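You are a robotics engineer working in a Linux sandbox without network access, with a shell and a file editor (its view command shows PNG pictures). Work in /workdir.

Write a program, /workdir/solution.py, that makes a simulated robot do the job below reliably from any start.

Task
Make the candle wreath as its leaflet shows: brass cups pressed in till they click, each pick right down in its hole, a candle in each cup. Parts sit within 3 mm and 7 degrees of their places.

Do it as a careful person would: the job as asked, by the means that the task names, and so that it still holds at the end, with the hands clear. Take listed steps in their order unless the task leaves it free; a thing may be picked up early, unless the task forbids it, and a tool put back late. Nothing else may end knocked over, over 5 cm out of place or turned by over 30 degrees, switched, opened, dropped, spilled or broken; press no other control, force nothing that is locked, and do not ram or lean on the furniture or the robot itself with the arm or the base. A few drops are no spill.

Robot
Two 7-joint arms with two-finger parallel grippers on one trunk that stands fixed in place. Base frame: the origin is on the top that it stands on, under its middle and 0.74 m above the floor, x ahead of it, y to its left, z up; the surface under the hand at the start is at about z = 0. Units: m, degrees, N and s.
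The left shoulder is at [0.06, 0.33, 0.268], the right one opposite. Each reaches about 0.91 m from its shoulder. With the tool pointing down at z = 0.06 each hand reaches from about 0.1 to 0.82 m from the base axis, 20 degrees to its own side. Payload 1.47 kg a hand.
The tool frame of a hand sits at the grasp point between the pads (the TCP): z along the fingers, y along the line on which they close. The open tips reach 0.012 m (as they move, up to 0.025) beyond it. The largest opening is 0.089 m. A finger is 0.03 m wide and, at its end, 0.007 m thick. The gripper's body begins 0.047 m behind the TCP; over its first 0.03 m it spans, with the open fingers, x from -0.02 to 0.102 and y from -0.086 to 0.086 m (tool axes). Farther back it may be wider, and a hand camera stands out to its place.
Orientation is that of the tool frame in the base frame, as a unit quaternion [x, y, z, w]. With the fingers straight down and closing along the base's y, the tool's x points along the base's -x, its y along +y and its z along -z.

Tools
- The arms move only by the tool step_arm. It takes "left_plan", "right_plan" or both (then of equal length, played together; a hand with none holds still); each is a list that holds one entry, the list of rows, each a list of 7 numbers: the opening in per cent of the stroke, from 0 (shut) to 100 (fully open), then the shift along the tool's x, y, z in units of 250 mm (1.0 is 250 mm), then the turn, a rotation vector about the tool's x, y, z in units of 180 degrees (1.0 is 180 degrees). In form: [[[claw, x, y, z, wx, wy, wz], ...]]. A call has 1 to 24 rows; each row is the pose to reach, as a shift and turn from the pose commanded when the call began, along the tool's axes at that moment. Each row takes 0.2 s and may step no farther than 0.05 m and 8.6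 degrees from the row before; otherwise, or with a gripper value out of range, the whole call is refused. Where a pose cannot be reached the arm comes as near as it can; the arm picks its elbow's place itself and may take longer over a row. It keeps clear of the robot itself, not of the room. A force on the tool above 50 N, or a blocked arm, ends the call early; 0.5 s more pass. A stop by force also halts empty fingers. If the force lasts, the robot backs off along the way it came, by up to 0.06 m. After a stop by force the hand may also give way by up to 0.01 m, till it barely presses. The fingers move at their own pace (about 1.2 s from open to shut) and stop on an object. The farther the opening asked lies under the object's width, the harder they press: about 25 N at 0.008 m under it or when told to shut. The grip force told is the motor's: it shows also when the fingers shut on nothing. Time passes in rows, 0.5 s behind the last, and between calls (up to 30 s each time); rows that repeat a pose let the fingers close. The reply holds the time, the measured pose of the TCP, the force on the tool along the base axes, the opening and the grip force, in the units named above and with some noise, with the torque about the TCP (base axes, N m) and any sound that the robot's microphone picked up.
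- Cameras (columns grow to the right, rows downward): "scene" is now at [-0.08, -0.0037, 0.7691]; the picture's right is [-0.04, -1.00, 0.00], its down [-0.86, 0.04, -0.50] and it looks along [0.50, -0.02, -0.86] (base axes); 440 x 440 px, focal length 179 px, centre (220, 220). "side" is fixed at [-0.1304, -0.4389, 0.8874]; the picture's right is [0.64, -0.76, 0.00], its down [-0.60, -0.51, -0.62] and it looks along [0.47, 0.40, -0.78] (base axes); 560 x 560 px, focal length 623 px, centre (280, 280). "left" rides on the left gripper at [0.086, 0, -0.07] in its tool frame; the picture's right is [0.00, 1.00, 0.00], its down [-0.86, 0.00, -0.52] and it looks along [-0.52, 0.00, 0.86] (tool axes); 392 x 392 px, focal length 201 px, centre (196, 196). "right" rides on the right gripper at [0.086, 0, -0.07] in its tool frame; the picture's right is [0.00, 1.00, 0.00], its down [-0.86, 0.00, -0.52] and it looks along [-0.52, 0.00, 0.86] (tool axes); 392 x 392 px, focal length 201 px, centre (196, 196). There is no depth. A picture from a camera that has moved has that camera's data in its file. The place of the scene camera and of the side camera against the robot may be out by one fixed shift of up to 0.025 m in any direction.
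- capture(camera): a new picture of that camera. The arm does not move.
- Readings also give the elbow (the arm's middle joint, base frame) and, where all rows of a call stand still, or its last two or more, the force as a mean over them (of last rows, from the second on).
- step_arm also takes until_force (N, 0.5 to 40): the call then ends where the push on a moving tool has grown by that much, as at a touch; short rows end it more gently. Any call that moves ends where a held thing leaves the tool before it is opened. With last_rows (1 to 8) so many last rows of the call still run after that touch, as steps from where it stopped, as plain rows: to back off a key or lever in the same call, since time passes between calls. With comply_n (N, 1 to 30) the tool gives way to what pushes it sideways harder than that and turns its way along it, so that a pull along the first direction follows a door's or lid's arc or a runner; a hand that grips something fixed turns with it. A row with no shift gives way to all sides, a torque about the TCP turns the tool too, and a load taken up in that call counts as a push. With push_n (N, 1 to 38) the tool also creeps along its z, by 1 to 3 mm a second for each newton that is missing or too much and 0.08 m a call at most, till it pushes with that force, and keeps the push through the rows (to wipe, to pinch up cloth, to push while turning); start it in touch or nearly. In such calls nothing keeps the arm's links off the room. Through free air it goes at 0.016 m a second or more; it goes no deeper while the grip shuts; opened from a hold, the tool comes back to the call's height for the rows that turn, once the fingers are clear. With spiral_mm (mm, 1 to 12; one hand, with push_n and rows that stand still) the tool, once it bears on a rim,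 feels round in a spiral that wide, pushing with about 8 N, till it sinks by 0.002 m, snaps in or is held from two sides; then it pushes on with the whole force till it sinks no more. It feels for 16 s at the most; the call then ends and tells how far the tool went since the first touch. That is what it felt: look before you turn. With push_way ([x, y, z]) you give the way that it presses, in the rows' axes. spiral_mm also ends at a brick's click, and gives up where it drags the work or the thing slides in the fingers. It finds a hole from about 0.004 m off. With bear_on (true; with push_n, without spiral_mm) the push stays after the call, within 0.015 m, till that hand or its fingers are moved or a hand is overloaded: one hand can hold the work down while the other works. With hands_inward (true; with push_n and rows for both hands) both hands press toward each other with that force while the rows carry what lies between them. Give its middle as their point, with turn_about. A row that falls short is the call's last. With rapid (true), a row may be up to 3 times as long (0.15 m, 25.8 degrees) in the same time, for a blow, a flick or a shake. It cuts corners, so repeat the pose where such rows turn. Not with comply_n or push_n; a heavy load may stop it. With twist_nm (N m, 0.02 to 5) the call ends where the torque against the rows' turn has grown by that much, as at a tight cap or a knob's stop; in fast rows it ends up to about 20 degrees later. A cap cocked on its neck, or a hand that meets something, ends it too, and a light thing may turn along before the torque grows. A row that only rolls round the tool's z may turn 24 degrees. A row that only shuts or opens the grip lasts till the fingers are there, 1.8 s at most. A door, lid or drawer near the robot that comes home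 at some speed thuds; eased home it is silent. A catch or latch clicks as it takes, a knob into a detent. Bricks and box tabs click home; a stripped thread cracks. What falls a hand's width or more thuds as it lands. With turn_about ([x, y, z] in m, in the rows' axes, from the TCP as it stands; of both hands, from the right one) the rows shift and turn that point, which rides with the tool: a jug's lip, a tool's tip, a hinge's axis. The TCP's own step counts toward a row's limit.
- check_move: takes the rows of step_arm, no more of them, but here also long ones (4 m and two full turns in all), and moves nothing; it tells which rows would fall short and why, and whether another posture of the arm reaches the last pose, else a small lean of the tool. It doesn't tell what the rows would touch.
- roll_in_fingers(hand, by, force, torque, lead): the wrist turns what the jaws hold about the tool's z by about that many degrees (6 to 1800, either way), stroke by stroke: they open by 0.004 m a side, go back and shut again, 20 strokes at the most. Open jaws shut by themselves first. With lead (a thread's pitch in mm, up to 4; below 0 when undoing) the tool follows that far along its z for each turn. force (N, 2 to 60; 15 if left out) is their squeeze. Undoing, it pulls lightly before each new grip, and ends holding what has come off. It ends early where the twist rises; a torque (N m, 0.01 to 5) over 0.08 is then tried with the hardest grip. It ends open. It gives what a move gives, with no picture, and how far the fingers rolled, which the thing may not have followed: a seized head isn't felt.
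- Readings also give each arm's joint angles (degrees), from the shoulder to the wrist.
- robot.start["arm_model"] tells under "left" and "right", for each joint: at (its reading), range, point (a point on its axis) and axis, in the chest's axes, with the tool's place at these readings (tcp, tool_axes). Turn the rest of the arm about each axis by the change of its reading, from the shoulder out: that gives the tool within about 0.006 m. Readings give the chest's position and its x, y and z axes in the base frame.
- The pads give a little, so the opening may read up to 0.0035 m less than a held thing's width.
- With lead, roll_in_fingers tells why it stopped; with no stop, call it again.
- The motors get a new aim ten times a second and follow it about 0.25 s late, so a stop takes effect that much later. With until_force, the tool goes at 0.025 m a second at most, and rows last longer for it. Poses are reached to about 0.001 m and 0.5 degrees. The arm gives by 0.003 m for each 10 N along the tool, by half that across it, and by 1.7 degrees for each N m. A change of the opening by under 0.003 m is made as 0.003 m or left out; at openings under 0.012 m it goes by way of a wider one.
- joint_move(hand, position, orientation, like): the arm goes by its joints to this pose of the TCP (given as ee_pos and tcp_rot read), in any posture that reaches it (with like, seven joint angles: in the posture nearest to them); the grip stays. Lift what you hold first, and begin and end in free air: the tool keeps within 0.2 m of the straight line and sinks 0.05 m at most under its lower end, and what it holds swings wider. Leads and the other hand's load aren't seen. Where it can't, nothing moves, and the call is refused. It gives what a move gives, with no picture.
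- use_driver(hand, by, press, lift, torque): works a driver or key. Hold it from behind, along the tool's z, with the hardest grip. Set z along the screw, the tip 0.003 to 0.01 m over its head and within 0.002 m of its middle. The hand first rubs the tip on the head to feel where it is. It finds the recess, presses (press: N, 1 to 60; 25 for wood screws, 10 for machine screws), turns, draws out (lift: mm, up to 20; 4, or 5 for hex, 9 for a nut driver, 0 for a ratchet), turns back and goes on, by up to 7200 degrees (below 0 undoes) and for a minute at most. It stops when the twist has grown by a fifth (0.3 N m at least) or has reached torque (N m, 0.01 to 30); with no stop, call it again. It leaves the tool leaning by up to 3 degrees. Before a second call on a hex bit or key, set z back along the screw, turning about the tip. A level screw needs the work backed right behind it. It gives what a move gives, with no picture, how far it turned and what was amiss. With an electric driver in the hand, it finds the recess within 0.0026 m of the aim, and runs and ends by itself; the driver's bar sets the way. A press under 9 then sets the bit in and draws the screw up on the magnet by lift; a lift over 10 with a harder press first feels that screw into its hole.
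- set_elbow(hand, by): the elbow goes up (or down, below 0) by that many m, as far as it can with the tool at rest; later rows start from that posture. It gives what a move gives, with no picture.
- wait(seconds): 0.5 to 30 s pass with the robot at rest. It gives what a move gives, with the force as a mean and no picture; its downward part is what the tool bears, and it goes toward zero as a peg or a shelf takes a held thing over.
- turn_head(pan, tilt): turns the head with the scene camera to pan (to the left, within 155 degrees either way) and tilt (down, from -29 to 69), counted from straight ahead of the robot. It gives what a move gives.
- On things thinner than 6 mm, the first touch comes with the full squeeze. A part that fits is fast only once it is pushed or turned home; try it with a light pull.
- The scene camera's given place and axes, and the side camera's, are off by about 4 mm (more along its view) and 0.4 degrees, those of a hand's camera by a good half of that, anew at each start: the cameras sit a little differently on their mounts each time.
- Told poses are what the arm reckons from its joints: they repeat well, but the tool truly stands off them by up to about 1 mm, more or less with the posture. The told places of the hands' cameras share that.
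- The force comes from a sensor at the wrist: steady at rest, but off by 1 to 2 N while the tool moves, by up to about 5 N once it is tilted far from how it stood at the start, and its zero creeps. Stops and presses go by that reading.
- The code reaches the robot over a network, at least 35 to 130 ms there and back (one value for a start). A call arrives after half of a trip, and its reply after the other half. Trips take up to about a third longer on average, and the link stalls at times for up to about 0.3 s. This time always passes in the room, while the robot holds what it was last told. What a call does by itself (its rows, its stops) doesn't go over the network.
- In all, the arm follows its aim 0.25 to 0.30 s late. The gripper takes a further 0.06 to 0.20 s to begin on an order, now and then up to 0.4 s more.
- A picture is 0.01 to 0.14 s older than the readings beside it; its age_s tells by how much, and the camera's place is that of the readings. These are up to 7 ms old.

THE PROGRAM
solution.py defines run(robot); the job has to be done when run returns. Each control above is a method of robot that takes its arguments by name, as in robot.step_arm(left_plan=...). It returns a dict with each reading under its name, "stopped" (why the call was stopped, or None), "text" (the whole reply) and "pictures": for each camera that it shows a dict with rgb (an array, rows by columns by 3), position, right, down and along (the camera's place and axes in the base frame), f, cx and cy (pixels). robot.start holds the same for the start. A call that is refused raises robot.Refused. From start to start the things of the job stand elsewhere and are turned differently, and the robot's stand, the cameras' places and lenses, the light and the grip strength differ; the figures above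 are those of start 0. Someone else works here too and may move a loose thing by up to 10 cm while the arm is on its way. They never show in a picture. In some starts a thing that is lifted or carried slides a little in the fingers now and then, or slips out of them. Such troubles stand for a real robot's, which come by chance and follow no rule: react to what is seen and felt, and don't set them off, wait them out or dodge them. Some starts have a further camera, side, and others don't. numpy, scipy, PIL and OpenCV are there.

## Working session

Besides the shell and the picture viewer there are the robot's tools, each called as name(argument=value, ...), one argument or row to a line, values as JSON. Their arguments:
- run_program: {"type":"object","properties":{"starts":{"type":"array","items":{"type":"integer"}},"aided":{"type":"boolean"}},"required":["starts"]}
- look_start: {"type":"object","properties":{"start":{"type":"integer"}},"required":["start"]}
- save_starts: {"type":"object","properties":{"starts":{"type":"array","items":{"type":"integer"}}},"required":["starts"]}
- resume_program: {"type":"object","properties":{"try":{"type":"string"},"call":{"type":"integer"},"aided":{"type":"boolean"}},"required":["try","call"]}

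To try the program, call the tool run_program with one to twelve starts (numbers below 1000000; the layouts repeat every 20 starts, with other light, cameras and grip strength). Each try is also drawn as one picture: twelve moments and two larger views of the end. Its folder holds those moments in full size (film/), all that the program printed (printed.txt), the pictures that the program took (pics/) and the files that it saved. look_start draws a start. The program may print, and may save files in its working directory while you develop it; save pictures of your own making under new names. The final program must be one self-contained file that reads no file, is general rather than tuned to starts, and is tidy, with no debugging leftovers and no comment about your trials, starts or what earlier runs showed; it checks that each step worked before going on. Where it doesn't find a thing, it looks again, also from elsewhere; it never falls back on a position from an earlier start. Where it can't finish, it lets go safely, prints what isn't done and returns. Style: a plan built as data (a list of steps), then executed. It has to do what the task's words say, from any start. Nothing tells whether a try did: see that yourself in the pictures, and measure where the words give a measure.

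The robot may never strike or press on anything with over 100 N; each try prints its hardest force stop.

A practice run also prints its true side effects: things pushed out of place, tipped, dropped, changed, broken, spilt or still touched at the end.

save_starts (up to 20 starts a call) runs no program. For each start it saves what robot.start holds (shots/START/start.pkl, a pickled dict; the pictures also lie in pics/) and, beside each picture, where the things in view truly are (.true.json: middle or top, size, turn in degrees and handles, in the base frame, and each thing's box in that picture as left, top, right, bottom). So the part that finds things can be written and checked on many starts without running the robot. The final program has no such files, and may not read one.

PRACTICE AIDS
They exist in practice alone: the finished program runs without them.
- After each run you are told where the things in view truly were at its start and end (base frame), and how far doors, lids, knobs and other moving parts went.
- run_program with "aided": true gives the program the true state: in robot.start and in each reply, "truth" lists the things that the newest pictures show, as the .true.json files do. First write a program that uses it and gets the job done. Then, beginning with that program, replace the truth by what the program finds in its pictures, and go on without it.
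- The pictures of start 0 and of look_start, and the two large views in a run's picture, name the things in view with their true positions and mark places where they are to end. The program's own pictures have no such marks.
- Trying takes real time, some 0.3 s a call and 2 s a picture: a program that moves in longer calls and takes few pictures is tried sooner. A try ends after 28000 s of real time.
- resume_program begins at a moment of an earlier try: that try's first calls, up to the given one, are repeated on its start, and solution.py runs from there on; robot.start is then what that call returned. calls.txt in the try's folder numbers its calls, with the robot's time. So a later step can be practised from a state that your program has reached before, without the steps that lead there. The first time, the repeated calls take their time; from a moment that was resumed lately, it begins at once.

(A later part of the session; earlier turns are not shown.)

```bash
cd /workdir; cat src/d_vis.py
```

```text
# ---------------------------------------------------------------------------------- seeing

# Shades of each colour, with the ring's top as white: the mean and the spread of
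# (log red/green, log blue/green, log green).
SHADES = {
    "table": [((-0.14, 0.17, -0.35), (0.035, 0.05, 0.35))],
    "wood": [((0.12, -0.21, -0.25), (0.035, 0.06, 0.25)), ((0.16, -0.27, -0.8), (0.045, 0.08, 0.3))],
    "white": [((0.0, 0.0, 0.0), (0.03, 0.04, 0.25))],
    "shade": [((0.08, -0.1, -0.75), (0.035, 0.05, 0.3))],
    "dark": [((0.15, -0.24, -1.7), (0.08, 0.13, 0.35))],
    "gold": [((0.41, -0.9, -0.35), (0.07, 0.2, 0.2)), ((0.3, -1.15, -0.7), (0.09, 0.25, 0.4)),
             ((0.45, -1.7, -1.3), (0.12, 0.35, 0.45)), ((0.55, -1.0, -2.1), (0.15, 0.3, 0.4)),
             ((0.15, -0.75, -0.1), (0.08, 0.15, 0.25)), ((0.02, -0.4, 0.25), (0.04, 0.15, 0.15))],
    "green": [((-0.52, -0.72, -0.45), (0.12, 0.16, 0.25)), ((-0.42, -0.8, -1.1), (0.17, 0.22, 0.5))],
    "teal": [((-0.3, 0.04, -0.12), (0.05, 0.04, 0.2)), ((-0.31, 0.0, -0.7), (0.06, 0.05, 0.35)),
             ((-0.25, -0.04, -1.4), (0.08, 0.07, 0.35))],
    "grey": [((-0.01, 0.07, -0.9), (0.035, 0.045, 0.4)), ((0.02, 0.04, -1.6), (0.05, 0.06, 0.45))],
    "red": [((0.93, -0.13, -1.4), (0.15, 0.13, 0.4)), ((0.55, -0.05, -0.9), (0.13, 0.1, 0.3))]}
COLOURS = list(SHADES)

Match = namedtuple("Match", "score seen")


class View:
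    """A picture and its camera. `error` corrects the told camera pose; `hand` hides some of it."""

    def __init__(self, picture, error=np.zeros(6), white=200.0, hand=()):
        axes = np.stack([picture[name] for name in ("right", "down", "along")], 1)
        self.told = Pose(picture["position"], Rotation.from_matrix(axes).as_matrix())
        self.focal, self.middle = picture["f"], np.array([picture["cx"], picture["cy"]]) - 0.5
        self.rgb = cv2.GaussianBlur(picture["rgb"].astype(np.float32), (0, 0), 0.6)
        self.size = np.array(self.rgb.shape[1::-1])
        self.white, self.hand = white, hand
        self.correct(error)

    def correct(self, error):
        self.camera = self.told @ Pose(error[:3], twist(error[3:]))

    def project(self, points):
        local = self.camera.into(points)
        return local[..., :2] / np.maximum(local[..., 2:], 0.01) * self.focal + self.middle

    def rays(self, pixels):
        flat = (pixels - self.middle) / self.focal
        local = np.concatenate([flat, np.ones_like(flat[..., :1])], -1)
        return local / norm(local)[..., None] @ self.camera.R.T

    def sample(self, points):
        """The colours at a grid of points."""
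        return cv2.remap(self.rgb, self.project(points).astype(np.float32), None, cv2.INTER_LINEAR,
                         borderMode=cv2.BORDER_REPLICATE)

    def misfit(self, pixels):
        """For each colour, how badly these pixels fit it."""
        level = np.log(self.rgb[pixels[..., 1], pixels[..., 0]] / self.white + 0.03)
        red, green, blue = np.moveaxis(level, -1, 0)
        tone = np.stack([red - green, blue - green, green], -1)
        gaps = [np.min([norm((tone - mean) / spread) for mean, spread in shades], 0)
                for shades in SHADES.values()]
        return np.minimum(3 * np.log1p(np.square(gaps) / 4), 8)


class Patch:
    """A window of a view that tells, pixel by pixel, what speaks for a colour (up to 1) or against
    it (down to -1), beyond what the scene already explains. It surrounds a part, if one is given."""

    def __init__(self, view, scene, part=None, margin=0.008):
        self.view, low, high, self.stride = view, np.zeros(2), view.size, 2
        if part:
            outline = view.project(part.points)
            border = margin * view.focal / norm(part.centre - view.camera.p) + 4
            low = np.clip(outline.min(0) - border, 0, view.size - 2)
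            high = np.clip(outline.max(0) + border, low + 2, view.size)
            self.stride = 1 + int(np.sqrt(np.prod(high - low)) / 110)
        spans = [np.arange(int(a), int(b), self.stride) for a, b in zip(low, high)]
        self.pixels = np.stack(np.meshgrid(*spans), -1)
        eye, rays = view.camera.p, view.rays(self.pixels)
        others = [other for other in scene.parts if other is not part]
        colour, depth = scene.cast(eye, rays, others, not part or part.kind.name != "mark")
        for box in view.hand:
            colour[np.isfinite(box.entry(eye, rays))] = -1
        if part:
            front = part.entry(eye, rays, 0.003)
            colour[np.isfinite(front) & (front > depth + 0.002)] = -1
        self.known, self.misfit = colour >= 0, view.misfit(self.pixels)
        self.expected = np.array([cv2.dilate(np.uint8(colour == n), np.ones((3, 3))) > 0
                                  for n in range(len(COLOURS))])
        self.cache = {}

    def odds(self, colour):
        if colour not in self.cache:
            n = COLOURS.index(colour)
            others = self.misfit + np.where(self.expected, 0, 2.5)
            others[n][~self.expected[n]] = np.inf
            self.cache[colour] = np.clip((others.min(0) - self.misfit[n]) / 2.5, -1, 1) * self.known
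        return self.cache[colour]

    def cover(self, kind, pose, blur=1.5, grow=0.0):
        """For each of the kind's colours, how far it covers each pixel in this pose."""
        free, result = 1.0, {}
        toward = pose.z @ (self.view.camera.p - pose.p)
        for piece in sorted(kind.pieces, key=lambda piece: -piece.height * toward):
            points = self.view.project(pose.out(piece.points))
            hull = points[cv2.convexHull(points.astype(np.float32), returnPoints=False)[:, 0]]
            sides = np.roll(hull, -1, 0) - hull
            normals = sides[:, ::-1] * (1, -1) / (norm(sides)[:, None] + 1e-9)
            across = normals[:, :1] * self.pixels[0, :, 0] - (normals * hull).sum(1)[:, None]
            outside = (across[:, None] + (normals[:, 1:] * self.pixels[:, 0, 1])[..., None]).max(0)
            share = np.clip(0.5 - (outside - grow) / (blur * self.stride), 0, 1)
            result[piece.colour] = result.get(piece.colour, 0) + free * share
            free = free * (1 - share)
        return result

    def gain(self, kind, pose):
        """How much of the window the part would explain in this pose."""
        return sum((share * self.odds(colour)).sum() for colour, share in self.cover(kind, pose).items())


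def match(kind, pose, patches, colour=None):
    """How well the part's (main) colour fills its outline and no more, and how much of it shows."""
    colour, hit, wrong, seen = colour or kind.colour, 0.0, 1e-9, 0.0
    for patch in patches:
        odds, cover = patch.odds(colour), patch.cover(kind, pose)
        rim = sum(patch.cover(kind, pose, grow=5).values()) - sum(cover.values())
        weight = 1 / max(cover[colour].sum(), 100)
        hit += weight * (cover[colour] * np.maximum(odds, 0)).sum()
        wrong += weight * (cover[colour] * np.maximum(-odds, 0) + rim * np.maximum(odds, 0)).sum()
        seen = max(seen, weight * (cover[colour] * np.abs(odds)).sum())
    return Match(hit / (hit + wrong), seen)


def fit(kind, pose, patches, shifts, tilts=(0, 0, 0), axes=np.eye(3), blurs=(4, 1.5)):
    """The pose that suits the patches best, within these spreads (m, degrees) along the axes."""
    spread = np.concatenate([shifts, np.radians(tilts), [0.5]])
    free, pivot = spread > 0, pose.out(UP * kind.pieces[0].height)

    def posed(x):
        change = np.zeros(7)
        change[free] = x * spread[free]
        rotation = twist(axes @ change[3:6])
        return Pose(pivot + axes @ change[:3] + rotation @ (pose.p - pivot), rotation @ pose.R), change[6]

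    def residuals(x, blur):
        trial, grow = posed(x)
        return np.concatenate([x] + [
            (0.4 * patch.stride * np.sqrt(np.abs(odds)) * (share - (odds > 0))).ravel()
            for patch in patches for colour, share in patch.cover(kind, trial, blur, grow).items()
            for odds in [patch.odds(colour)]])

    x = np.zeros(free.sum())
    for blur in blurs:
        for _ in range(12):
            now = residuals(x, blur)
            slopes = np.array([(residuals(x + 1e-3 * way, blur) - now) / 1e-3 for way in np.eye(len(x))])
            step = -np.linalg.solve(slopes @ slopes.T, slopes @ now)
            best = min((1, 2.5), key=lambda gain: np.sum(residuals(x + gain * step, blur) ** 2))
            x = x + best * step
            if np.sum((step @ slopes) ** 2) < 0.05 * blur:
                break
    return posed(x)[0]


def ball_at(centre, colour):
    return Part(Kind("ball", [Piece(colour, BALL)]), Pose(centre - UP * BALL_HEIGHT))


def locate(colour, point, views, scene):
    """The middle of a thing of this colour that lies near the point."""
    patches = [Patch(view, scene, ball_at(point, colour), 0.055) for view in views]
    span = np.arange(-0.036, 0.037, 0.004)
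    shifts = np.array(list(itertools.product(span, span, span))).reshape(len(span), -1, 3)
    votes = -5 * norm(shifts)
    for patch in patches:
        size = 0.01 * patch.view.focal / norm(point - patch.view.camera.p) / patch.stride
        odds = cv2.GaussianBlur(np.maximum(patch.odds(colour), 0), (0, 0), size)
        pixels = (patch.view.project(point + shifts) - patch.pixels[0, 0]) / patch.stride
        votes += np.sqrt(cv2.remap(odds, pixels.astype(np.float32), None, cv2.INTER_LINEAR))
    ball = ball_at(point + shifts.reshape(-1, 3)[votes.argmax()], colour)
    return fit(ball.kind, ball.pose, patches, (0.01,) * 3, blurs=(3,)).out(UP * BALL_HEIGHT)


def find_stem(kind, centre, views, scene):
    """The axes of a ball pick. Its stem shows as a bright ridge, and as wood where none is expected."""
    ways = np.array([aimed(137.5 * n, np.degrees(np.arcsin(1 - n / 400))) for n in np.arange(0.5, 800)])
    heights = np.concatenate([np.linspace(-0.013, -0.003, 5), np.linspace(0.001, 0.009, 5)])
    radii = np.where(heights < 0, 0.0035, 0.008)[:, None]
    spine = centre + ways[:, None, :, 2] * (heights - BALL_HEIGHT)[:, None]
    gaps = scene.clearance(np.dstack([spine, np.broadcast_to(radii, (*spine.shape[:2], 1))]))
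    scores = np.where(gaps.min(1) > -0.005, 0.0, -np.inf)
    parts = [*scene.parts, ball_at(centre, kind.colour)]
    for view in views:
        eye = view.camera.p
        side = np.cross(ways[:, None, :, 2], (centre - eye) / norm(centre - eye))
        level = [np.log(view.sample(spine + side / norm(side)[..., None] * offset)[..., 0] + 15)
                 for offset in (radii - 0.0018, radii + 0.002, 0.0018 - radii, -0.002 - radii)]
        ridge = np.tanh(np.minimum(level[0] - level[1], level[2] - level[3]) / 0.15) * norm(side)
        colour, depth = scene.cast(eye, (spine - eye) / norm(spine - eye)[..., None], parts)
        misfit = view.misfit(np.clip(view.project(spine).round().astype(int), 0, view.size - 1))
        wood = (np.take_along_axis(misfit, colour[None], 0)[0] - misfit[COLOURS.index("wood")]) * (colour >= 0)
        scores += ((ridge + np.clip(wood / 2.5, -1, 1)) * (depth > norm(spine - eye) - 0.003)).mean(1)
    return ways[scores.argmax()]


def fit_loose(kind, point, views, scene):
    """The pose of a part that lies near this point in any way, its match and how much it explains."""
    height, centre = kind.pieces[0].height, locate(kind.colour, point, views, scene)
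    if kind in BALL_PICKS:
        ways = [find_stem(kind, centre, views, scene)]
    else:
        ways = [aimed(azimuth, elevation) for elevation in (*kind.rests, *kind.perches)
                for azimuth in range(0, 360, 20 if abs(elevation) < 90 else 360)]
    poses = [Pose(centre - height * R[:, 2], R) for R in ways]
    patches = [Patch(view, scene, ball_at(centre, kind.colour), 0.045 if kind is CANDLE else 0.025)
               for view in views]

    def gain(pose):
        return sum(patch.gain(kind, pose) * patch.stride ** 2 for patch in patches)

    distinct = []
    for pose in sorted(poses, key=gain, reverse=True):
        if len(distinct) < 5 and all(angle_between(pose.z, other.z) > 50 for other in distinct):
            distinct.append(pose)
    if len(distinct) > 1:
        distinct = [fit(kind, pose, patches, (0.01,) * 3, (25,) * 3, blurs=(3,)) for pose in distinct]
    pose = max(distinct, key=gain)
    close = [Patch(view, scene, Part(kind, pose)) for view in views]
    pose = fit(kind, pose, close, (0.005,) * 3, (10,) * 3, blurs=(1.5,))
    return pose, match(kind, pose, close), gain(pose)


def blobs(patch, colour, scene):
    """Where patches of this colour lie that the scene doesn't explain, the largest first."""
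    mask = cv2.morphologyEx(np.uint8(patch.odds(colour) > 0.4), cv2.MORPH_OPEN, np.ones((2, 2)))
    mask = cv2.morphologyEx(mask, cv2.MORPH_CLOSE, np.ones((3, 3)))
    count, labels = cv2.connectedComponents(mask)
    eye, found = patch.view.camera.p, []
    for n in range(1, count):
        ray = patch.view.rays(patch.pixels[labels == n].mean(0))
        depth = scene.cast(eye, ray[None], [])[1][0] + 0.016 / min(ray[2], -0.1)
        area = (labels == n).sum() * (patch.stride * depth / patch.view.focal) ** 2
        if 0.00025 < area < 0.008 and depth < 0.55:
            found.append((area, eye + ray * depth))
    return [point for _, point in sorted(found, key=lambda blob: -blob[0])]


def ring_template(yaw, pitch):
    """The ring as seen from above, in log colours."""
    span = np.arange(-0.15, 0.15 + pitch / 2, pitch)
    grid = np.stack(np.broadcast_arrays(span[:, None], span, RING_TOP), -1) @ turn("z", yaw)
    radius = norm(grid[..., :2])
    names = np.where((radius > RING_INNER) & (radius < RING_OUTER), "white", "wood")
    for centre, mark in zip(HOLES, MARKS):
        for disc in mark.pieces:
            names[norm(grid - centre) < disc.profile[0, 1]] = disc.colour
    image = np.zeros(grid.shape, np.float32)
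    for name, (((red, blue, green), _), *_) in SHADES.items():
        image[names == name] = (green + red, green, green + blue)
    return cv2.GaussianBlur(image, (0, 0), 0.8)


def find_ring(view, near, reach, yaws, pitch=0.003):
    """How well the ring matches in the view at best, and its pose there."""
    span = np.arange(-reach - 0.15, reach + 0.15, pitch)
    grid = np.stack(np.broadcast_arrays(near[0] + span[:, None], near[1] + span, RING_TOP), -1)
    image, best = np.log(view.sample(grid) + 10), (-1, None)
    for yaw in yaws:
        template = ring_template(yaw, pitch)
        scores = cv2.matchTemplate(image, template, cv2.TM_CCOEFF_NORMED)
        row, column = np.array(np.unravel_index(scores.argmax(), scores.shape)) + len(template) // 2
        if scores.max() > best[0]:
            best = scores.max(), Pose(grid[row, column] * (1, 1, 0), turn("z", yaw))
    return best


def find_mark(view, scene, hole, spread=0.003):
    """Where the hole's middle is, or None if too little of its mark shows."""
    mark = Part(MARKS[hole], Pose(scene.ring.out(HOLES[hole])))
    patches = [Patch(view, scene, mark, margin=spread)]
    pose = fit(mark.kind, mark.pose, patches, (spread, spread, 0), blurs=(2.5, 1.2))
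    quality = match(mark.kind, pose, patches)
    return pose.p if quality.score > 0.6 and quality.seen > 0.4 else None


def calibrate(views, ring):
    """From views of the ring: the camera's mounting error, its white, and the ring's pose."""
    yaw = np.degrees(np.arctan2(ring.R[1, 0], ring.R[0, 0]))
    rings = [find_ring(view, ring.p, 0.045, yaw + np.arange(-4, 5, 2), 0.0015)[1] for view in views]
    blank = HOLES[:, None] * np.array([(1.17, 1.17, 1), (0.83, 0.83, 1)])
    white = np.median([view.sample(pose.out(blank)) for view, pose in zip(views, rings)], (0, 1, 2))
    sightings = []
    for view, pose in zip(views, rings):
        view.white, scene = white, Scene(pose)
        found = {hole: find_mark(view, scene, hole, 0.005) for hole in range(16)}
        holes = [hole for hole, point in found.items() if point is not None]
        sightings.append((HOLES[holes], view.project(np.reshape([found[hole] for hole in holes], (-1, 3)))))

    def residuals(x):
        pose, errors = Pose((x[0], x[1], 0), twist(UP * x[2])), [x[3:6] / 0.005, x[6:] / 0.008]
        for view, (holes, pixels) in zip(views, sightings):
            view.correct(x[3:])
            errors.append((view.project(pose.out(holes)) - pixels).ravel())
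        return np.concatenate(errors)

    start = [*rings[0].p[:2], np.radians(yaw), 0, 0, 0, 0, 0, 0]
    x = least_squares(residuals, start, loss="soft_l1", f_scale=0.3, x_scale=0.01).x
    errors = np.abs(residuals(x)[6:])
    if len(errors) < 40 or np.median(errors) > 0.5:
        return None
    return x[3:], white, Pose((x[0], x[1], 0), twist(UP * x[2]))
```

```bash
cd /workdir; cat src/e_hand.py src/f_plan.py
```

```text
# ---------------------------------------------------------------------------------- the arms

STROKE = 0.0888
CAMERA, SIGHT = np.array([0.086, 0, -0.07]), np.array([-0.518, 0, 0.855])  # in the tool's frame
# A finger from its tip back: (how far back the section ends, its thickness).
FINGER = [(0.019, 0.007), (0.036, 0.013), (0.05, 0.025), (0.075, 0.05)]


def fingertip(opening):
    """How far the fingertips reach past the TCP; they swing on an arc."""
    return np.sqrt(0.055 ** 2 - (opening / 2 - 0.0089) ** 2) - 0.03


def finger_corners(opening, margin=0.0):
    """Two corners of each box that the fingers are made of, in the tool's frame."""
    tip, starts = fingertip(opening), [0] + [end for end, _ in FINGER]
    return [((-0.015 - margin, side * (opening / 2 - margin / 2), tip - end),
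             (0.015 + margin, side * (opening / 2 + thickness + margin), tip - start + margin))
            for side in (1, -1) for start, (end, thickness) in zip(starts, FINGER)]


def hand_boxes(tool, opening):
    """What the hand hides from its own camera."""
    corners = finger_corners(opening, 0.001) + [((-0.03, -0.1, -0.08), (0.024, 0.1, -0.042))]
    return [Box(tool, low, high) for low, high in corners]


def finger_balls(opening):
    """Points on the fingers, as balls (x, y, z, radius) in the tool's frame."""
    backs = [(0, 0), (0, 0.007), (0.009, 0), (0.009, 0.007), (0.019, 0), (0.019, 0.013),
             (0.028, 0.013), (0.036, 0), (0.036, 0.022), (0.048, 0.03)]
    return np.array([(x, side * (opening / 2 + out), fingertip(opening) - back, 0)
                     for side in (1, -1) for back, out in backs for x in (-0.015, -0.005, 0.005, 0.015)])


# The gripper's body, its camera and the wrist, each with a few millimetres to spare.
HAND_BALLS = np.array(
    [(0, y, -0.066, 0.027) for y in (-0.062, -0.031, 0, 0.031, 0.062)]
    + [(0.088, 0, -0.078, 0.036), (0.062, 0, -0.115, 0.032), (-0.048, 0, -0.125, 0.04),
       (0, 0.025, -0.105, 0.045), (0, -0.025, -0.105, 0.045)]
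    + [(0, 0, z, 0.056) for z in (-0.15, -0.19, -0.23, -0.27)])


def placed(balls, pose):
    return np.column_stack([pose.out(balls[:, :3]), balls[:, 3]])


class Setback(Exception):
    """Something didn't go as planned; the step is tried anew."""


class Arm:
    """One arm: its kinematics, its moves and its camera."""

    def __init__(self, robot, name):
        self.robot, self.name, self.side = robot, name, 1 if name == "left" else -1
        model, chest = robot.start["arm_model"][name], np.array(robot.start["chest position"])
        self.zero, self.limits = np.radians(model["at"]), np.radians(model["range"])
        self.points, self.axes = chest + model["point"], np.array(model["axis"])
        self.axes /= norm(self.axes)[:, None]
        self.end = Pose(chest + model["tcp"], Rotation.from_matrix(np.transpose(model["tool_axes"])).as_matrix())
        self.camera_error, self.white = np.zeros(6), 200.0
        self.part = self.hold = None  # the held part, and its pose in the tool's frame
        self.heard = ""  # the last sound
        self.read(robot.start)
        self.aim, self.jaws = self.tool, STROKE

    def chain(self, joints):
        """The tool's pose at these joint angles, and each joint's place and axis."""
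        link, points, axes = Pose((0, 0, 0)), [], []
        for point, axis, angle in zip(self.points, self.axes, joints - self.zero):
            points.append(link.out(point))
            axes.append(link.R @ axis)
            rotation = twist(axis * angle)
            link = link @ Pose(point - rotation @ point, rotation)
        return link @ self.end, np.array(points), np.array(axes)

    def solve(self, pose):
        """Joint angles with the elbow up that reach the pose well within all limits, or None."""
        wrist = pose.out((0, 0, -0.27)) - self.points[0]
        bearing, yaw = np.arctan2(wrist[1], wrist[0]), np.arctan2(-pose.R[0, 1], pose.R[1, 1])
        roll = self.side * (yaw - bearing) % (2 * np.pi) - np.pi
        joints = np.array([-self.side * bearing, 0, 0, 2.1, 0, 1.1, roll])
        for _ in range(40):
            tool, points, axes = self.chain(joints)
            error = np.concatenate([pose.p - tool.p, cv2.Rodrigues(pose.R @ tool.R.T)[0][:, 0]])
            if norm(error) < 3e-4:
                inside = np.all((joints > self.limits[:, 0] + 0.12) & (joints < self.limits[:, 1] - 0.12))
                return joints if inside and joints[5] > 0.4 and joints[3] > 0.5 else None
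            slopes = np.vstack([np.cross(axes, tool.p - points).T, axes.T])
            slopes[:, 2] = 0
            change = slopes.T @ np.linalg.solve(slopes @ slopes.T + 1e-5 * np.eye(6), error)
            joints = joints + change * min(1, 0.4 / np.abs(change).max())
        return None

    def balls(self, joints):
        """The tool's pose at these joint angles, and balls that enclose the arm's links."""
        tool, points, axes = self.chain(joints)
        back = axes[4] * np.sign(axes[4] @ (points[3] - points[4]))
        links = [(*points[2], 0.08), (*points[3], 0.12), (*points[4], 0.085)]
        links += [(*(points[4] + back * length), 0.07) for length in (0.08, 0.16, 0.24, 0.32)]
        return tool, np.array(links)

    def read(self, reply):
        def reading(key):
            return reply[f"{self.name}_{key}"]

        self.tool = Pose(reading("ee_pos"), Rotation.from_quat(reading("tcp_rot")).as_matrix())
        self.joints, self.opening = np.radians(reading("joint angles")), reading("opening")
        self.heard = str(reply.get("heard") or self.heard)
        if self.part:
            self.part.pose = self.tool @ self.hold
            if self.opening < self.width - 0.006:
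                raise Setback(f"the {self.part.kind.name} left the fingers")
        return reply["stopped"] if "stopped" in reply else None

    def take(self, part):
        self.part, self.hold, self.width = part, self.tool.inverse() @ part.pose, self.opening
        part.state = "held"

    def jump(self, pose, joints):
        """Go to the pose by the joints, in hops that are short enough to be taken directly."""
        hops = np.linspace(self.joints, joints, 2 + int(np.abs(joints - self.joints).max() / 2.1))
        for stop, like in [*((self.chain(hop)[0], hop) for hop in hops[1:-1]), (pose, joints)]:
            reply = self.robot.joint_move(
                hand=self.name, position=stop.p.tolist(), like=np.degrees(like).tolist(),
                orientation=Rotation.from_matrix(stop.R).as_quat().tolist())
            self.aim = stop
            if self.finish(reply) or norm(self.tool.p - stop.p) > 0.005:
                raise Setback(f"the {self.name} arm was stopped on its way")

    def line(self, pose, step=0.012, force=None):
        """Go straight to the pose, or till the push has grown by the force. True if it stopped."""
        shift = self.aim.into(pose.p)
        rotation = Rotation.from_matrix(self.aim.R.T @ pose.R).as_rotvec()
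        count = int(np.clip(np.ceil(max(norm(shift) / step, norm(rotation) / 0.08)), 1, 24))
        options = {"until_force": force} if force else {}
        reply = self.play([(shift * n / count, rotation * n / count) for n in range(1, count + 1)], **options)
        self.aim = pose
        return self.finish(reply)

    def wiggle(self):
        """Push straight down lightly, while the tool goes twice round a small level circle."""
        circle = [0.0013 * np.array([np.cos(angle), np.sin(angle), 0]) for angle in np.linspace(0, 4 * np.pi, 15)]
        moves = [(shift @ self.aim.R, np.zeros(3)) for shift in [*circle, 0 * UP, 0 * UP]]
        reply = self.play(moves, push_n=7, push_way=(-UP @ self.aim.R).tolist())
        try:
            self.read(reply)
        finally:
            self.aim = self.tool

    def play(self, moves, **options):
        rows = [[100 * self.jaws / STROKE, *(shift / 0.25), *(rotation / np.pi)] for shift, rotation in moves]
        return self.robot.step_arm(**{f"{self.name}_plan": [np.array(rows).tolist()]}, **options)

    def finish(self, reply):
        try:
            return bool(self.read(reply))
        finally:
            if reply["stopped"]:
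                self.aim = self.tool

    def set_jaws(self, opening):
        if abs(opening - self.jaws) > 0.001:
            self.jaws = opening
            self.line(self.aim)

    def let_go(self, opening):
        self.part.state, self.part = "loose", None
        self.set_jaws(opening)

    def look(self):
        picture = self.robot.capture(camera=self.name)["pictures"][self.name]
        return View(picture, self.camera_error, self.white, hand_boxes(self.tool, self.opening))


# ---------------------------------------------------------------------------------- planning

Grasp = namedtuple("Grasp", "tool width opening cost")
HOVER = 0.075  # how far the hand stands back before it takes or seats a part
MAX_LEAN, MAX_SKEW = 58, 42  # of the tool from plumb, and from the axis of a part to be seated
# Free places on the table, on the ring's left, where a part can be laid to be taken anew.
SPOTS = [(0.0, 0.49), (0.08, 0.49), (-0.08, 0.49), (0.24, 0.38), (0.2, 0.47), (-0.22, 0.14)]


class Planner:
    """Finds poses and ways that keep an arm clear of the scene and of the other arm."""

    def __init__(self, scene, arms):
        self.scene, self.arms = scene, arms
        self.failed = []  # tool poses in which a grasp went wrong

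    def room(self, arm, balls, without=()):
        """The least clearance of the balls, over their last but one axis."""
        other = self.arms[1 - self.arms.index(arm)]
        tool, links = other.balls(other.joints)
        theirs = np.vstack([links, placed(np.vstack([HAND_BALLS, (0, 0, -0.02, 0.07)]), tool)])
        gaps = self.scene.clearance(balls, without)
        large = balls[..., 3] > 0
        apart = norm(balls[large][:, None, :3] - theirs[:, :3]) - theirs[:, 3] - balls[large][:, 3:]
        gaps[large] = np.minimum(gaps[large], apart.min(-1))
        return gaps.min(-1)

    def posture_room(self, arm, joints, opening, without=(), load=None):
        """The clearance of the whole arm, with the points of its load, in each of these postures."""
        hand = np.vstack([HAND_BALLS, finger_balls(opening)])
        if load is not None:
            hand = np.vstack([hand, np.column_stack([load, np.zeros(len(load))])])
        balls = [np.vstack([links, placed(hand, tool)]) for tool, links in map(arm.balls, joints)]
        return self.room(arm, np.array(balls), without)

    def reaches(self, arm, poses, opening, margin, without=()):
        joints = []
        for pose in poses:
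            joints.append(arm.solve(pose))
            if joints[-1] is None or np.abs(joints[-1] - joints[0]).max() > 1:
                return False
        return self.posture_room(arm, joints, opening, without).min() > margin

    def route(self, arm, goal):
        """The lowest clear way to the goal, or else the least tight one, as (pose, joints) pairs."""
        load = arm.tool.into(arm.part.points[::3]) if arm.part else None
        top, home, ways = max(arm.tool.p[2], goal.p[2]), self.home(arm), [[]]
        for height in (top, top + 0.03, top + 0.07, top + 0.14):
            over = [pose.shifted(UP * (height - pose.p[2])) for pose in (arm.tool, goal)]
            ways += [over[:1], over[1:], over]
        back = arm.tool.shifted(-arm.tool.z * 0.04)
        ways += [[over[0], home], [home], [over[0], home, over[1]], [back], [back, home], [home, over[1]]]
        least, best = -0.005, None
        for way in ways:
            way = [pose for pose in way if min(norm(pose.p - arm.tool.p), norm(pose.p - goal.p)) > 0.004]
            joints = [arm.joints] + [arm.solve(pose) for pose in [*way, goal]]
            if any(angles is None for angles in joints):
                continue
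            legs = [np.linspace(a, b, 3 + int(np.abs(b - a).max() / 0.05)) for a, b in zip(joints, joints[1:])]
            rooms = [self.posture_room(arm, leg, arm.opening, load=load) for leg in legs]
            stops, tightest = list(zip([*way, goal], joints[1:])), np.concatenate(rooms)[1:].min()
            if all(room.min() > min(0.015, room[0] - 0.002, room[-1] - 0.002) for room in rooms) \
                    and all(room[-1] > 0.01 for room in rooms[:-1]):
                return stops
            if tightest > least:
                least, best = tightest, stops
        if not best:
            raise Setback(f"no clear way for the {arm.name} arm")
        return best

    def home(self, arm):
        bench = self.scene.bench
        return bench @ Pose((0, arm.side * 0.38, 0.27), turn("z", arm.side * 180) @ DOWN)

    def viewpoint(self, arm, target, distance, yaw):
        """A pose, no nearer than the distance, in which the camera is aimed at the target."""
        axes = turn("z", yaw) @ DOWN
        for extra in (0, 0.03, 0.07, 0.12):
            pose = Pose(target - axes @ (CAMERA + SIGHT * (distance + extra)), axes)
            if self.reaches(arm, [pose], STROKE, 0.02):
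                return pose
        return None

    def viewpoints(self, arm, target, distance, count=3):
        """Poses that show the target from well separated sides, in the order the wrist passes them."""
        options = []
        for yaw in range(0, 360, 24):
            pose = self.viewpoint(arm, target, distance, yaw)
            if pose:
                eye = pose.out(CAMERA)
                way = (target - eye) / norm(target - eye)
                hidden = self.scene.cast(eye, way[None], self.scene.parts)[1][0] < norm(target - eye) - 0.01
                options.append((pose, way, hidden + 4 * norm(target - eye)))
        if len(options) < count:
            raise Setback("no room to look at a part")
        best = max(itertools.combinations(options, count), key=lambda group: min(
            norm(a[1] - b[1]) for a, b in itertools.combinations(group, 2)) - sum(o[2] for o in group) / 3)
        poses = sorted((option[0] for option in best), key=lambda pose: arm.solve(pose)[6])
        return poses[::-1] if arm.joints[6] > 0 else poses

    def grasps(self, arm, part, to_seat, without=()):
        """Clear grasps of the part, best first: to seat it, or to lay it down in its handiest way."""
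        kind, axis, without = part.kind, part.pose.z, [part, *without]
        manners = [(4 * n + 250 * (grip.depths[0] - depth) + 600 * max(FIRM - depth, 0) + abs(slide) / 0.008 + tight,
                    grip, depth, slide, 0.004 if tight else 0.008)
                   for n, grip in enumerate(kind.grips) for depth in grip.depths for tight in (0, 1.5)
                   for slide in (0, -0.005, 0.005, -0.009, 0.009) if not to_seat or n == 0 and depth >= FIRM]
        frame, options = aimed(np.degrees(np.arctan2(axis[1], axis[0])), 90 - angle_between(axis, UP)), []
        skews = range(-MAX_SKEW, MAX_SKEW + 1, 6) if to_seat else range(-174, 181, 6)
        for skew, roll in itertools.product(skews, range(0, 360, 12)):
            axes = frame @ twist(UP * np.radians(roll)) @ twist((0, np.radians(skew), 0)) @ DOWN
            lean = angle_between(-axes[:, 2], UP)
            if lean < MAX_LEAN + 0.5:
                cost = abs(skew) / 15 if to_seat else ((abs(skew) + kind.rests[0] - 90) / 40) ** 2
                cost += (lean / 40) ** 2 + 3 * abs(axes[2, 1]) + 0.05 * np.abs(axes[:, 0] - arm.tool.R[:, 0]).sum()
                cost += 3 * sum(norm(pose.p - part.centre) < 0.04 and abs(pose.R[:, 1] @ axes[:, 1]) > 0.93
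                                and pose.z @ axes[:, 2] > 0.97 for pose in self.failed)
                options += [(cost + extra, axes, *manner) for extra, *manner in manners]
        options.sort(key=lambda option: option[0])
        judged = set()
        for start in range(0, len(options), 200):
            batch = [self.grasp_from(part, *option) for option in options[start:start + 200]
                     if id(option[1]) not in judged]
            for grasp in self.clear_grasps(arm, part, batch, without):
                if id(grasp.tool.R) not in judged:
                    judged.add(id(grasp.tool.R))
                    way = [grasp.tool.shifted(-grasp.tool.z * back) for back in (0, HOVER / 2, HOVER)]
                    if self.reaches(arm, [*way, grasp.tool.shifted(UP * HOVER)], grasp.opening, 0.001, without):
                        yield grasp

    @staticmethod
    def grasp_from(part, cost, axes, grip, depth, slide, play):
        centre = part.pose.out(UP * grip.height) + axes @ (slide, 0, depth - fingertip(grip.width))
        return Grasp(Pose(centre, axes), grip.width, grip.width + 2 * play, cost)

    def clear_grasps(self, arm, part, grasps, without):
        """Those of the grasps in which the hand touches nothing but the place it means to hold."""
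        points, fingers = part.points, {}
        for size in {grasp[1:3] for grasp in grasps}:
            fingers[size] = np.vstack([finger_balls(opening) for opening in size])

        def pinches(grasp):
            x, y, z = grasp.tool.into(points).T
            return np.any((abs(x) < 0.0175) & (abs(y) > grasp.width / 2 + 0.0005) & (z < fingertip(grasp.width) + 0.002))

        grasps = [grasp for grasp in grasps if not pinches(grasp)]
        if not grasps:
            return []
        gaps = self.scene.clearance(np.array([placed(fingers[g[1:3]], g.tool) for g in grasps]), without).min(-1)
        grasps = [grasp for grasp, gap in zip(grasps, gaps) if gap > (grasp.opening - grasp.width) / 4 - 0.0005]
        if not grasps:
            return []
        body = np.array([placed(HAND_BALLS, grasp.tool) for grasp in grasps])
        gaps = np.minimum(self.room(arm, body, without), (part.distance(body[..., :3]) - body[..., 3]).min(-1))
        return itertools.compress(grasps, gaps > 0.002)

    def putting(self, arm, part, hold, target, width):
        """The tool's pose that puts the part, held like this, in the target pose, or None."""
        poses = [target @ Pose((0, 0, 0), turn("z", roll)) @ hold.inverse() for roll in np.arange(0, 360, 7.5)]
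        poses = [pose for pose in poses if angle_between(-pose.z, UP) < MAX_LEAN + 0.5]
        if not poses:
            return None
        hand = np.vstack([HAND_BALLS, finger_balls(width), finger_balls(width + 0.009)])
        rooms = self.room(arm, np.array([placed(hand, pose) for pose in poses]), [part])
        costs = [-min(room, 0.008) / 0.002 + 3 * abs(pose.R[2, 1]) + 0.1 * norm(pose.R[:, 0] - arm.tool.R[:, 0])
                 for pose, room in zip(poses, rooms)]
        for n in np.argsort(costs):
            way = [poses[n].shifted(way * HOVER) for way in (0 * UP, UP, -poses[n].z)]
            if rooms[n] > 0.001 and self.reaches(arm, way, width + 0.009, 0.001, [part]):
                return poses[n]
        return None

    def laying(self, arm, part, hold, width):
        """The tool's pose that lays the part on the free table, well placed to be taken anew, or None."""
        others = [other.centre for other in self.scene.parts if other is not part]
        elevations = [*part.kind.rests, 40, 0, 65, -25, -50, -75]
        for elevation, (x, y) in itertools.product(elevations, SPOTS):
            spot, options = self.scene.bench.out((x, arm.side * y, 0)), []
            if any(norm((centre - spot)[:2]) < 0.062 for centre in others):
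                continue
            for azimuth in range(0, 360, 30 if elevation < 90 else 360):
                lying = Part(part.kind, Pose(spot, aimed(azimuth, elevation)))
                lying.pose.p += (spot - lying.centre) * (1, 1, 0) - UP * lying.points[:, 2].min()
                tool = self.putting(arm, part, hold, lying.pose, width)
                again = tool and next(self.grasps(arm, lying, elevation >= 0, [part]), None)
                if again:
                    options.append((again.cost + (angle_between(-tool.z, UP) / 50) ** 2, tool))
            if options:
                return min(options, key=lambda option: option[0])[1]
        return None

    def grasp_to_seat(self, arm, part, seat):
        for grasp in itertools.islice(self.grasps(arm, part, True), 12):
            if self.putting(arm, part, grasp.tool.inverse() @ part.pose, seat, grasp.width):
                return grasp
        return None

    def grasp_to_lay(self, arm, part):
        for grasp in itertools.islice(self.grasps(arm, part, False), 6):
            if self.laying(arm, part, grasp.tool.inverse() @ part.pose, grasp.width):
                return grasp
        return None
```

```bash
cd /workdir; cat src/g_job.py
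```

```text
# ---------------------------------------------------------------------------------- the job

# Where the camera on the ring's left is aimed to see the ring, as (x, y, distance, yaw) ...
RING_VIEWS = [(0, 0.03, 0.23, 270), (0.02, 0, 0.23, 180), (0, -0.04, 0.29, 100), (-0.02, 0, 0.23, 35)]
# ... and to see the rest of that half of the table.
LOOKOUTS = [(0, 0.27, 0.3, 90), (0, 0.36, 0.3, 270), (0, 0.05, 0.3, 180), (-0.16, 0.12, 0.32, 150),
            (0.12, 0.42, 0.32, 30), (-0.12, 0.5, 0.32, 180), (0, 0.1, 0.27, 270), (0.02, 0.1, 0.27, 40),
            (0, 0.25, 0.27, 180), (-0.25, 0.2, 0.36, 180), (0.2, 0.3, 0.34, 60)]
# Where a part is set down, one after the other, to feel for its hole.
PECKS = [turn("z", angle) @ (radius, 0, 0) for radius, count in [(0, 1), (0.004, 6), (0.008, 12)]
         for angle in np.arange(count) * 360 / count]
TRIES = 12  # for each step


class Job:
    def __init__(self, robot):
        self.robot, self.arms = robot, [Arm(robot, "left"), Arm(robot, "right")]
        self.scene = self.planner = None
        self.done = {}  # the part of each finished step
        self.in_work = None  # the part that is being dealt with, till that has gone well
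        self.troubles = []  # where the parts lay that setbacks came with

    # Moving

    def travel(self, arm, goal):
        for pose, joints in self.planner.route(arm, goal):
            arm.jump(pose, joints)

    def park(self, arm):
        home = self.planner.home(arm)
        if norm(arm.tool.p - home.p) > 0.01:
            self.travel(arm, home)

    def arm_for(self, point):
        """The arm on this point's side, with the other one out of its way."""
        arm, other = self.arms if self.scene.bench.into(point)[1] > 0 else self.arms[::-1]
        self.park(other)
        return arm

    def look_at(self, arm, x, y, distance, yaw):
        target = self.scene.bench.out((x, arm.side * y, 0.03))
        for change in (0, 20, -20, 45, -45):
            pose = self.planner.viewpoint(arm, target, distance, arm.side * (yaw + change))
            if pose:
                self.travel(arm, pose)
                return arm.look()
        return None

    # Finding the ring and the parts

    def pictures_of_table(self):
        """The first pictures, and then new ones with the hands and the head turned about."""
        yield self.robot.start["pictures"].values()
        for angle in (35, -70):
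            for arm in self.arms:
                arm.line(Pose(arm.aim.p + UP * 0.03, turn("z", arm.side * angle) @ arm.aim.R), force=10)
            if "head pan, tilt" in self.robot.start:
                self.robot.turn_head(pan=np.sign(angle) * 20.0, tilt=60.0)
            yield [self.robot.capture(camera=name)["pictures"][name] for name in self.robot.start["pictures"]]

    def find_bench(self):
        for pictures in self.pictures_of_table():
            found = [find_ring(View(picture), (0.4, 0), 0.35, range(-45, 46, 5)) for picture in pictures]
            score, bench = max(found, key=lambda sighting: sighting[0])
            if score > 0.4:
                return bench
        raise Setback("the ring isn't to be seen")

    def survey(self):
        self.scene = Scene(self.find_bench())
        self.planner = Planner(self.scene, self.arms)
        self.scene.parts = self.racked_parts()  # to keep clear of, till the racks have been seen
        for arm in self.arms:
            self.park(arm)
        rings = []
        for arm in self.arms:
            views, result = [], None
            for extra in (0, 0.04):
                if not result:
                    views += [self.look_at(arm, x, y, distance + extra, yaw) for x, y, distance, yaw in RING_VIEWS]
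                    result = calibrate([view for view in views if view], self.scene.ring)
            if not result:
                raise Setback(f"the {arm.name} camera can't make out the ring's marks")
            arm.camera_error, arm.white, ring = result
            rings.append(ring)
            self.park(arm)
        yaw = np.mean([np.degrees(np.arctan2(ring.R[1, 0], ring.R[0, 0])) for ring in rings])
        self.scene = self.planner.scene = Scene(Pose(np.mean([ring.p for ring in rings], 0), turn("z", yaw)))
        self.scene.parts = self.racked_parts()
        views = {}
        for arm in self.arms:
            views[arm] = [view for lookout in LOOKOUTS[:2] if (view := self.look_at(arm, *lookout))]
            self.park(arm)
        self.scene.parts = [part for part in self.scene.parts if self.shows(part, sum(views.values(), []))]
        for arm in self.arms[::-1]:
            self.take_stock(views[arm], [])
        self.search(self.scene.bench.p)

    def racked_parts(self):
        return [Part(kind, Pose(self.scene.bench.out((x, side * y, z))), "racked")
                for side in (1, -1) for kind, (x, y, z) in RACK]

    def shows(self, part, views):
        """Whether the part stands in its pose in the near views that have a say."""
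        near = [view for view in views if norm(view.camera.p - part.centre) < 0.45]
        matches = [match(part.kind, part.pose, [Patch(view, self.scene, part)]) for view in near]
        scores = [quality.score for quality in matches if quality.seen > 0.4]
        return bool(scores) and np.mean(scores) > 0.55

    def missing(self):
        return [kind for kind in KINDS if sum(part.kind is kind for part in self.scene.parts)
                < sum(step.kind is kind for step in PLAN)]

    def search(self, near):
        """Look over the table, the nearest places first, till no part is missing."""
        lookouts = sorted(itertools.product(self.arms, LOOKOUTS), key=lambda pair: norm(
            self.scene.bench.out((pair[1][0], pair[0].side * pair[1][1], 0)) - near))
        examined = []
        for arm, lookout in lookouts:
            if self.missing():
                self.park(self.arms[1 - self.arms.index(arm)])
                arm.set_jaws(STROKE)
                view = self.look_at(arm, *lookout)
                self.take_stock([view] if view else [], examined)

    def take_stock(self, views, examined):
        """Look closely at whatever in these views has the colour of a missing part."""
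        for view in views:
            patch = Patch(view, self.scene) if self.missing() else None
            for colour in {kind.colour for kind in self.missing()}:
                for point in blobs(patch, colour, self.scene):
                    kinds = [kind for kind in self.missing() if kind.colour == colour]
                    known = [part.centre for part in self.scene.parts if part.kind.colour == colour]
                    if kinds and all(norm((point - other)[:2]) > 0.025 for other in examined + known):
                        examined.append(point)
                        self.examine(point, kinds)

    def examine(self, point, kinds):
        """Look at a point from three sides, and add the part of these kinds that lies there, if any."""
        arm = self.arm_for(point)
        arm.set_jaws(STROKE)
        views = []
        for pose in self.planner.viewpoints(arm, point, 0.25 if CANDLE in kinds else 0.175):
            self.travel(arm, pose)
            views.append(arm.look())
        fits = [(kind, *fit_loose(kind, point, views, self.scene)) for kind in kinds]
        kind, pose, quality, _ = max(fits, key=lambda result: result[3])
        NOTE("examine", kind, pose, quality, views, point)
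        if quality.score < 0.6 or quality.seen < 0.5:
            return None
        part = Part(kind, pose)
        sockets = [other.pose for other in self.racked_parts()] + [self.scene.seat(step) for step in PLAN]
        upright = Pose(part.centre - UP * kind.pieces[0].height)
        if any(norm(socket.p - upright.p) < 0.006 for socket in sockets) \
                and (kind in BALL_PICKS or angle_between(pose.z, UP) < 15):
            part.state, part.pose = "racked", upright
        elif kind is CANDLE:
            part.state = "loose" if quality.score > 0.9 else "unsure"
        elif kind is not CUP:
            stem = match(kind, pose, [Patch(view, self.scene, part) for view in views], "wood")
            NOTE("stem", stem)
            part.state = "loose" if stem.score > 0.6 and stem.seen > 0.4 else "unsure"
        self.scene.parts.append(part)
        return part

    # Handling a part

    def pick_up(self, arm, part, grasp):
        """Look at the part once more from just before the grasp, take it and lift it."""
        hold = grasp.tool.inverse() @ part.pose
        self.travel(arm, grasp.tool.shifted(-grasp.tool.z * HOVER))
        arm.set_jaws(grasp.opening)
        patches = [Patch(arm.look(), self.scene, part)]
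        spreads = ((0.0015, 0.0015, 0), (0, 0, 0)) if part.state == "racked" else ((0.001, 0.001, 0.0004), (1, 1, 1))
        pose = fit(part.kind, part.pose, patches, *spreads)
        quality = match(part.kind, pose, patches)
        NOTE("pick", part, pose, quality, patches[0].view)
        self.planner.failed.append(grasp.tool)
        if quality.score < 0.5 and quality.seen > 0.3 or norm(pose.p - part.pose.p) > 0.004:
            raise Setback(f"the {part.kind.name} isn't where it was")
        if quality.score > 0.6:
            part.pose = pose
        tool = Pose(part.pose.p - grasp.tool.R @ hold.p, grasp.tool.R)
        arm.line(tool.shifted(-tool.z * 0.045))
        if arm.line(tool, 0.004, force=5):
            raise Setback(f"the fingers met something on their way to the {part.kind.name}")
        arm.set_jaws(0)
        NOTE("grip", arm, part)
        if not -0.005 < arm.opening - grasp.width < 0.003:
            raise Setback(f"the fingers didn't close on the {part.kind.name}")
        self.planner.failed.pop()
        lift = 0.085 if part.state == "racked" else 0.06
        arm.take(part)
        arm.hold.p[1] -= (arm.hold.out(UP * part.kind.pieces[0].height))[1] * 0.8  # the jaws centre it
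        arm.line(arm.aim.shifted(UP * lift), 0.008)

    def look_in_hand(self, arm, view):
        """Bring the held part's pose in the hand up to date."""
        part, across = arm.part, arm.tool.R[:, 1]
        axes = np.column_stack([np.cross(across, UP), across, UP])
        patches = [Patch(view, self.scene, part)]
        pose = fit(part.kind, part.pose, patches, (0.0005, 0.0004, 0.004), (1, 2, 0), axes)
        quality = match(part.kind, pose, patches)
        NOTE("hand", arm, part, pose, quality, view)
        if quality.score > 0.5 and quality.seen > 0.2:
            part.pose, arm.hold = pose, arm.tool.inverse() @ pose

    def lay_down(self, arm):
        """Lay the held part on the free table, and see how it came to lie."""
        part = arm.part
        tool = self.planner.laying(arm, part, arm.hold, arm.width)
        if not tool:
            raise Setback(f"there is no place to lay the {part.kind.name}")
        self.travel(arm, tool.shifted(UP * 0.05))
        if not arm.line(tool.shifted(UP * 0.012), 0.004, force=4):
            arm.line(tool.shifted(UP * -0.008), 0.001, force=2.5)
        NOTE("lay", arm, part, tool)
        arm.let_go(arm.width + 0.012)
        arm.line(arm.aim.shifted(-tool.z * HOVER), 0.008)
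        self.scene.parts.remove(part)
        return self.examine(part.centre, [part.kind])

    def find_seat(self, view, step):
        """Where the step's part is to seat, as this view shows it; the ring may have shifted."""
        seat = self.scene.seat(step)
        if step.kind is CANDLE:
            cup = self.done[Step(CUP, step.hole)]
            patches = [Patch(view, self.scene, cup)]
            pose = fit(CUP, cup.pose, patches, (0.003, 0.003, 0))
            point = pose.p if match(CUP, pose, patches).score > 0.6 else None
        else:
            point = find_mark(view, self.scene, step.hole)
        NOTE("seat", step, seat, point, view)
        if point is not None and norm((point - seat.p)[:2]) < 0.008:
            self.scene.ring = self.scene.ring.shifted((point - seat.p) * (1, 1, 0))
            for other, part in self.done.items():
                part.pose = self.scene.seat(other)
        return self.scene.seat(step)

    def line_up(self, arm, step):
        """Bring the held part over its hole, and see how both stand. Gives the tool's pose that seats it."""
        tool = self.planner.putting(arm, arm.part, arm.hold, self.scene.seat(step), arm.width)
        if not tool:
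            raise Setback(f"there is no room to seat the {step.kind.name}")
        self.travel(arm, tool.shifted(UP * (HOVER + 0.01)))
        view = arm.look()
        self.look_in_hand(arm, view)
        seat = self.find_seat(view, step)
        upright = Rotation.align_vectors([UP], [arm.part.pose.z])[0].as_matrix() @ arm.tool.R
        return Pose(seat.p - upright @ arm.hold.p, upright)

    def feel_in(self, arm, tool):
        """Lower the held part. Where it meets the rim, wiggle it, and then try beside. True once it is in."""
        sink = arm.part.kind.sink
        height = sink + 0.003
        for peck in PECKS:
            if not arm.line(tool.shifted(peck + UP * (max(height, sink) + 0.004)), force=6):
                arm.line(tool.shifted(peck - UP * 0.008), 0.0013, force=5)
            NOTE("touch", arm, tool)
            if (arm.tool.p - tool.p)[2] > sink + 0.015:
                return False
            if (arm.tool.p - tool.p)[2] > 0.3 * sink:
                arm.wiggle()
                NOTE("wiggle", arm, tool)
            height = (arm.tool.p - tool.p)[2]
            if height < 0.65 * sink:
                return True
            arm.line(arm.aim.shifted(UP * (max(sink - height, 0) + 0.004)))
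        return False

    def insert(self, arm, step):
        """Put the held part in its hole, press a cup till it clicks, and let go."""
        part, arm.heard = arm.part, ""
        tool = self.line_up(arm, step)
        if not self.feel_in(arm, tool):
            raise Setback(f"the {part.kind.name} didn't find its hole")
        for force in (18, 30):
            if "pop" in arm.heard or step.kind is CUP and "snap" not in arm.heard:
                arm.line(arm.aim.shifted(UP * -0.016), 0.001, force=force)
                NOTE("press", arm, tool)
        arm.let_go(arm.width + 0.009)
        part.pose = self.scene.seat(step)
        arm.line(arm.aim.shifted(-tool.z * HOVER), 0.008)

    def is_seated(self, arm, part):
        if part.kind is CUP and "snap" in arm.heard:
            return True
        patches = [Patch(arm.look(), self.scene, part)]
        pose = fit(part.kind, part.pose, patches, (0.0005, 0.0005, 0.005))
        quality = match(part.kind, pose, patches)
        NOTE("check", part, pose, quality, patches[0].view)
        return quality.score > 0.6 and (part.kind is CANDLE or abs(pose.p[2] - part.pose.p[2]) < 0.005)

    def blockers(self, part):
        """The neighbours that hem the part in, the nearest first."""
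        gaps = {other: other.distance(part.centre) for other in self.scene.parts
                if other is not part and (other.kind is not CUP or other.state != "placed")}
        near = sorted((other for other in gaps if gaps[other] < 0.08), key=gaps.get)
        if near and next(self.planner.grasps(self.arm_for(part.centre), part, False, near), None):
            yield from near

    def lay_aside(self, part):
        """Lay the part on the free table; where it is hemmed in, lay a neighbour there instead."""
        for other in itertools.chain([part], self.blockers(part)):
            arm = self.arm_for(other.centre)
            grasp = self.planner.grasp_to_lay(arm, other)
            if grasp:
                self.done = {step: seated for step, seated in self.done.items() if seated is not other}
                self.in_work = other
                self.pick_up(arm, other, grasp)
                laid = self.lay_down(arm)
                self.in_work = other if not laid else None if other is part else part
                return
        raise Setback(f"there is no way to take the {part.kind.name}")

    # Carrying out the plan

    def clear_hands(self):
        """After a setback: draw the hands back, and lay down what they still hold."""
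        for arm in self.arms:
            if arm.part and arm.opening < arm.width - 0.006:
                arm.part.state, arm.part = "fallen", None
            if not arm.part and arm.jaws == 0:
                arm.set_jaws(arm.opening + 0.009)
            if arm.tool.p[2] < 0.13:
                arm.line(arm.aim.shifted((UP if arm.part else -arm.tool.z) * 0.06), 0.008, force=10)
            if arm.part:
                self.lay_down(arm)

    def recover(self):
        """Free the hands, and find the part again that was last dealt with."""
        self.clear_hands()
        part = self.in_work
        if part in self.scene.parts:
            self.scene.parts.remove(part)
            if part.state != "fallen":
                self.examine(part.centre, [part.kind])
        self.search(part.centre)
        self.in_work = None

    def next_part(self, step):
        """Any part that has strayed onto the board, and else the handiest one for this step."""
        def setbacks(part):
            return sum(norm(part.centre - point) < 0.02 for point in self.troubles)

        for part in self.scene.parts:
            on_board = np.all(np.abs(self.scene.bench.into(part.centre)[:2]) < (0.165, 0.39))
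            if on_board and part.state in ("loose", "unsure") and setbacks(part) < 3:
                return part
        free = [part for part in self.scene.parts if part.kind is step.kind and part.state != "placed"]
        return min(free, key=lambda part: setbacks(part) // 2 + norm(part.centre - self.scene.seat(step).p),
                   default=None)

    def attempt(self, step):
        """Bring a part home, or else into a pose from which that can be done."""
        if self.in_work:
            self.recover()
        if not self.next_part(step):
            self.search(self.scene.bench.p)
        NOTE("attempt")
        self.in_work = part = self.next_part(step)
        if not part:
            raise Setback(f"no {step.kind.name} is in sight")
        self.troubles.append(part.centre)
        arm = self.arm_for(part.centre)
        ready = part.kind is step.kind and part.state != "unsure"
        grasp = ready and self.planner.grasp_to_seat(arm, part, self.scene.seat(step))
        if grasp:
            self.pick_up(arm, part, grasp)
            self.insert(arm, step)
            if not self.is_seated(arm, part):
                raise Setback(f"the {part.kind.name} doesn't sit right")
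            part.state, self.done[step], self.in_work = "placed", part, None
        else:
            self.lay_aside(part)
        self.troubles.pop()

    def execute(self, plan):
        """Work at the first open step of the plan, till none is left that can be done."""
        tries = Counter()
        while steps := [step for step in plan if step not in self.done and tries[step] < TRIES
                        and (step.kind is not CANDLE or Step(CUP, step.hole) in self.done)]:
            tries[steps[0]] += 1
            NOTE("step", steps[0])
            self.guarded(self.attempt, steps[0])

    def inspect(self):
        """Look the wreath over, and open each step again whose part isn't in its place."""
        arm = self.arm_for(self.scene.bench.out((0, 0.1, 0)))
        arm.set_jaws(STROKE)
        views = [view for x, y, distance, yaw in RING_VIEWS if (view := self.look_at(arm, x, y, distance + 0.04, yaw))]
        for step, part in list(self.done.items()):
            NOTE("inspect", step, part, views)
            if step.kind is not CUP and not self.shows(part, views):
                self.scene.parts.remove(self.done.pop(step))

    def set_down(self, arm):
        """Lower whatever the arm still holds till it touches, and let it go there."""
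        if arm.part:
            arm.line(arm.aim.shifted(-UP * arm.part.points[:, 2].min()), force=3)
            arm.let_go(arm.width + 0.012)
            arm.line(arm.aim.shifted(-arm.tool.z * HOVER), force=10)

    def stand_clear(self):
        """Leave both hands empty and out of the way, as far as that can be done."""
        self.guarded(self.clear_hands)
        for action, arm in itertools.product((self.set_down, self.park), self.arms):
            self.guarded(action, arm)

    def guarded(self, action, *arguments):
        """Do the action; if it goes wrong in any way, say so. True if it went well."""
        try:
            action(*arguments)
        except Exception as trouble:
            NOTE("trouble", trouble)
            print(f"Setback: {trouble}.")
            return False
        return True


def run(robot):
    job = Job(robot)
    NOTE("start", job)
    if any(job.guarded(job.survey) for _ in range(3)):
        job.execute(PLAN)
        if len(job.done) == len(PLAN) and job.guarded(job.inspect):
            job.execute(PLAN)
        job.stand_clear()
    for step in PLAN:
        if step not in job.done:
            print(f"Not done: the {step.kind.name} at hole {step.hole}.")
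    NOTE("end")
```

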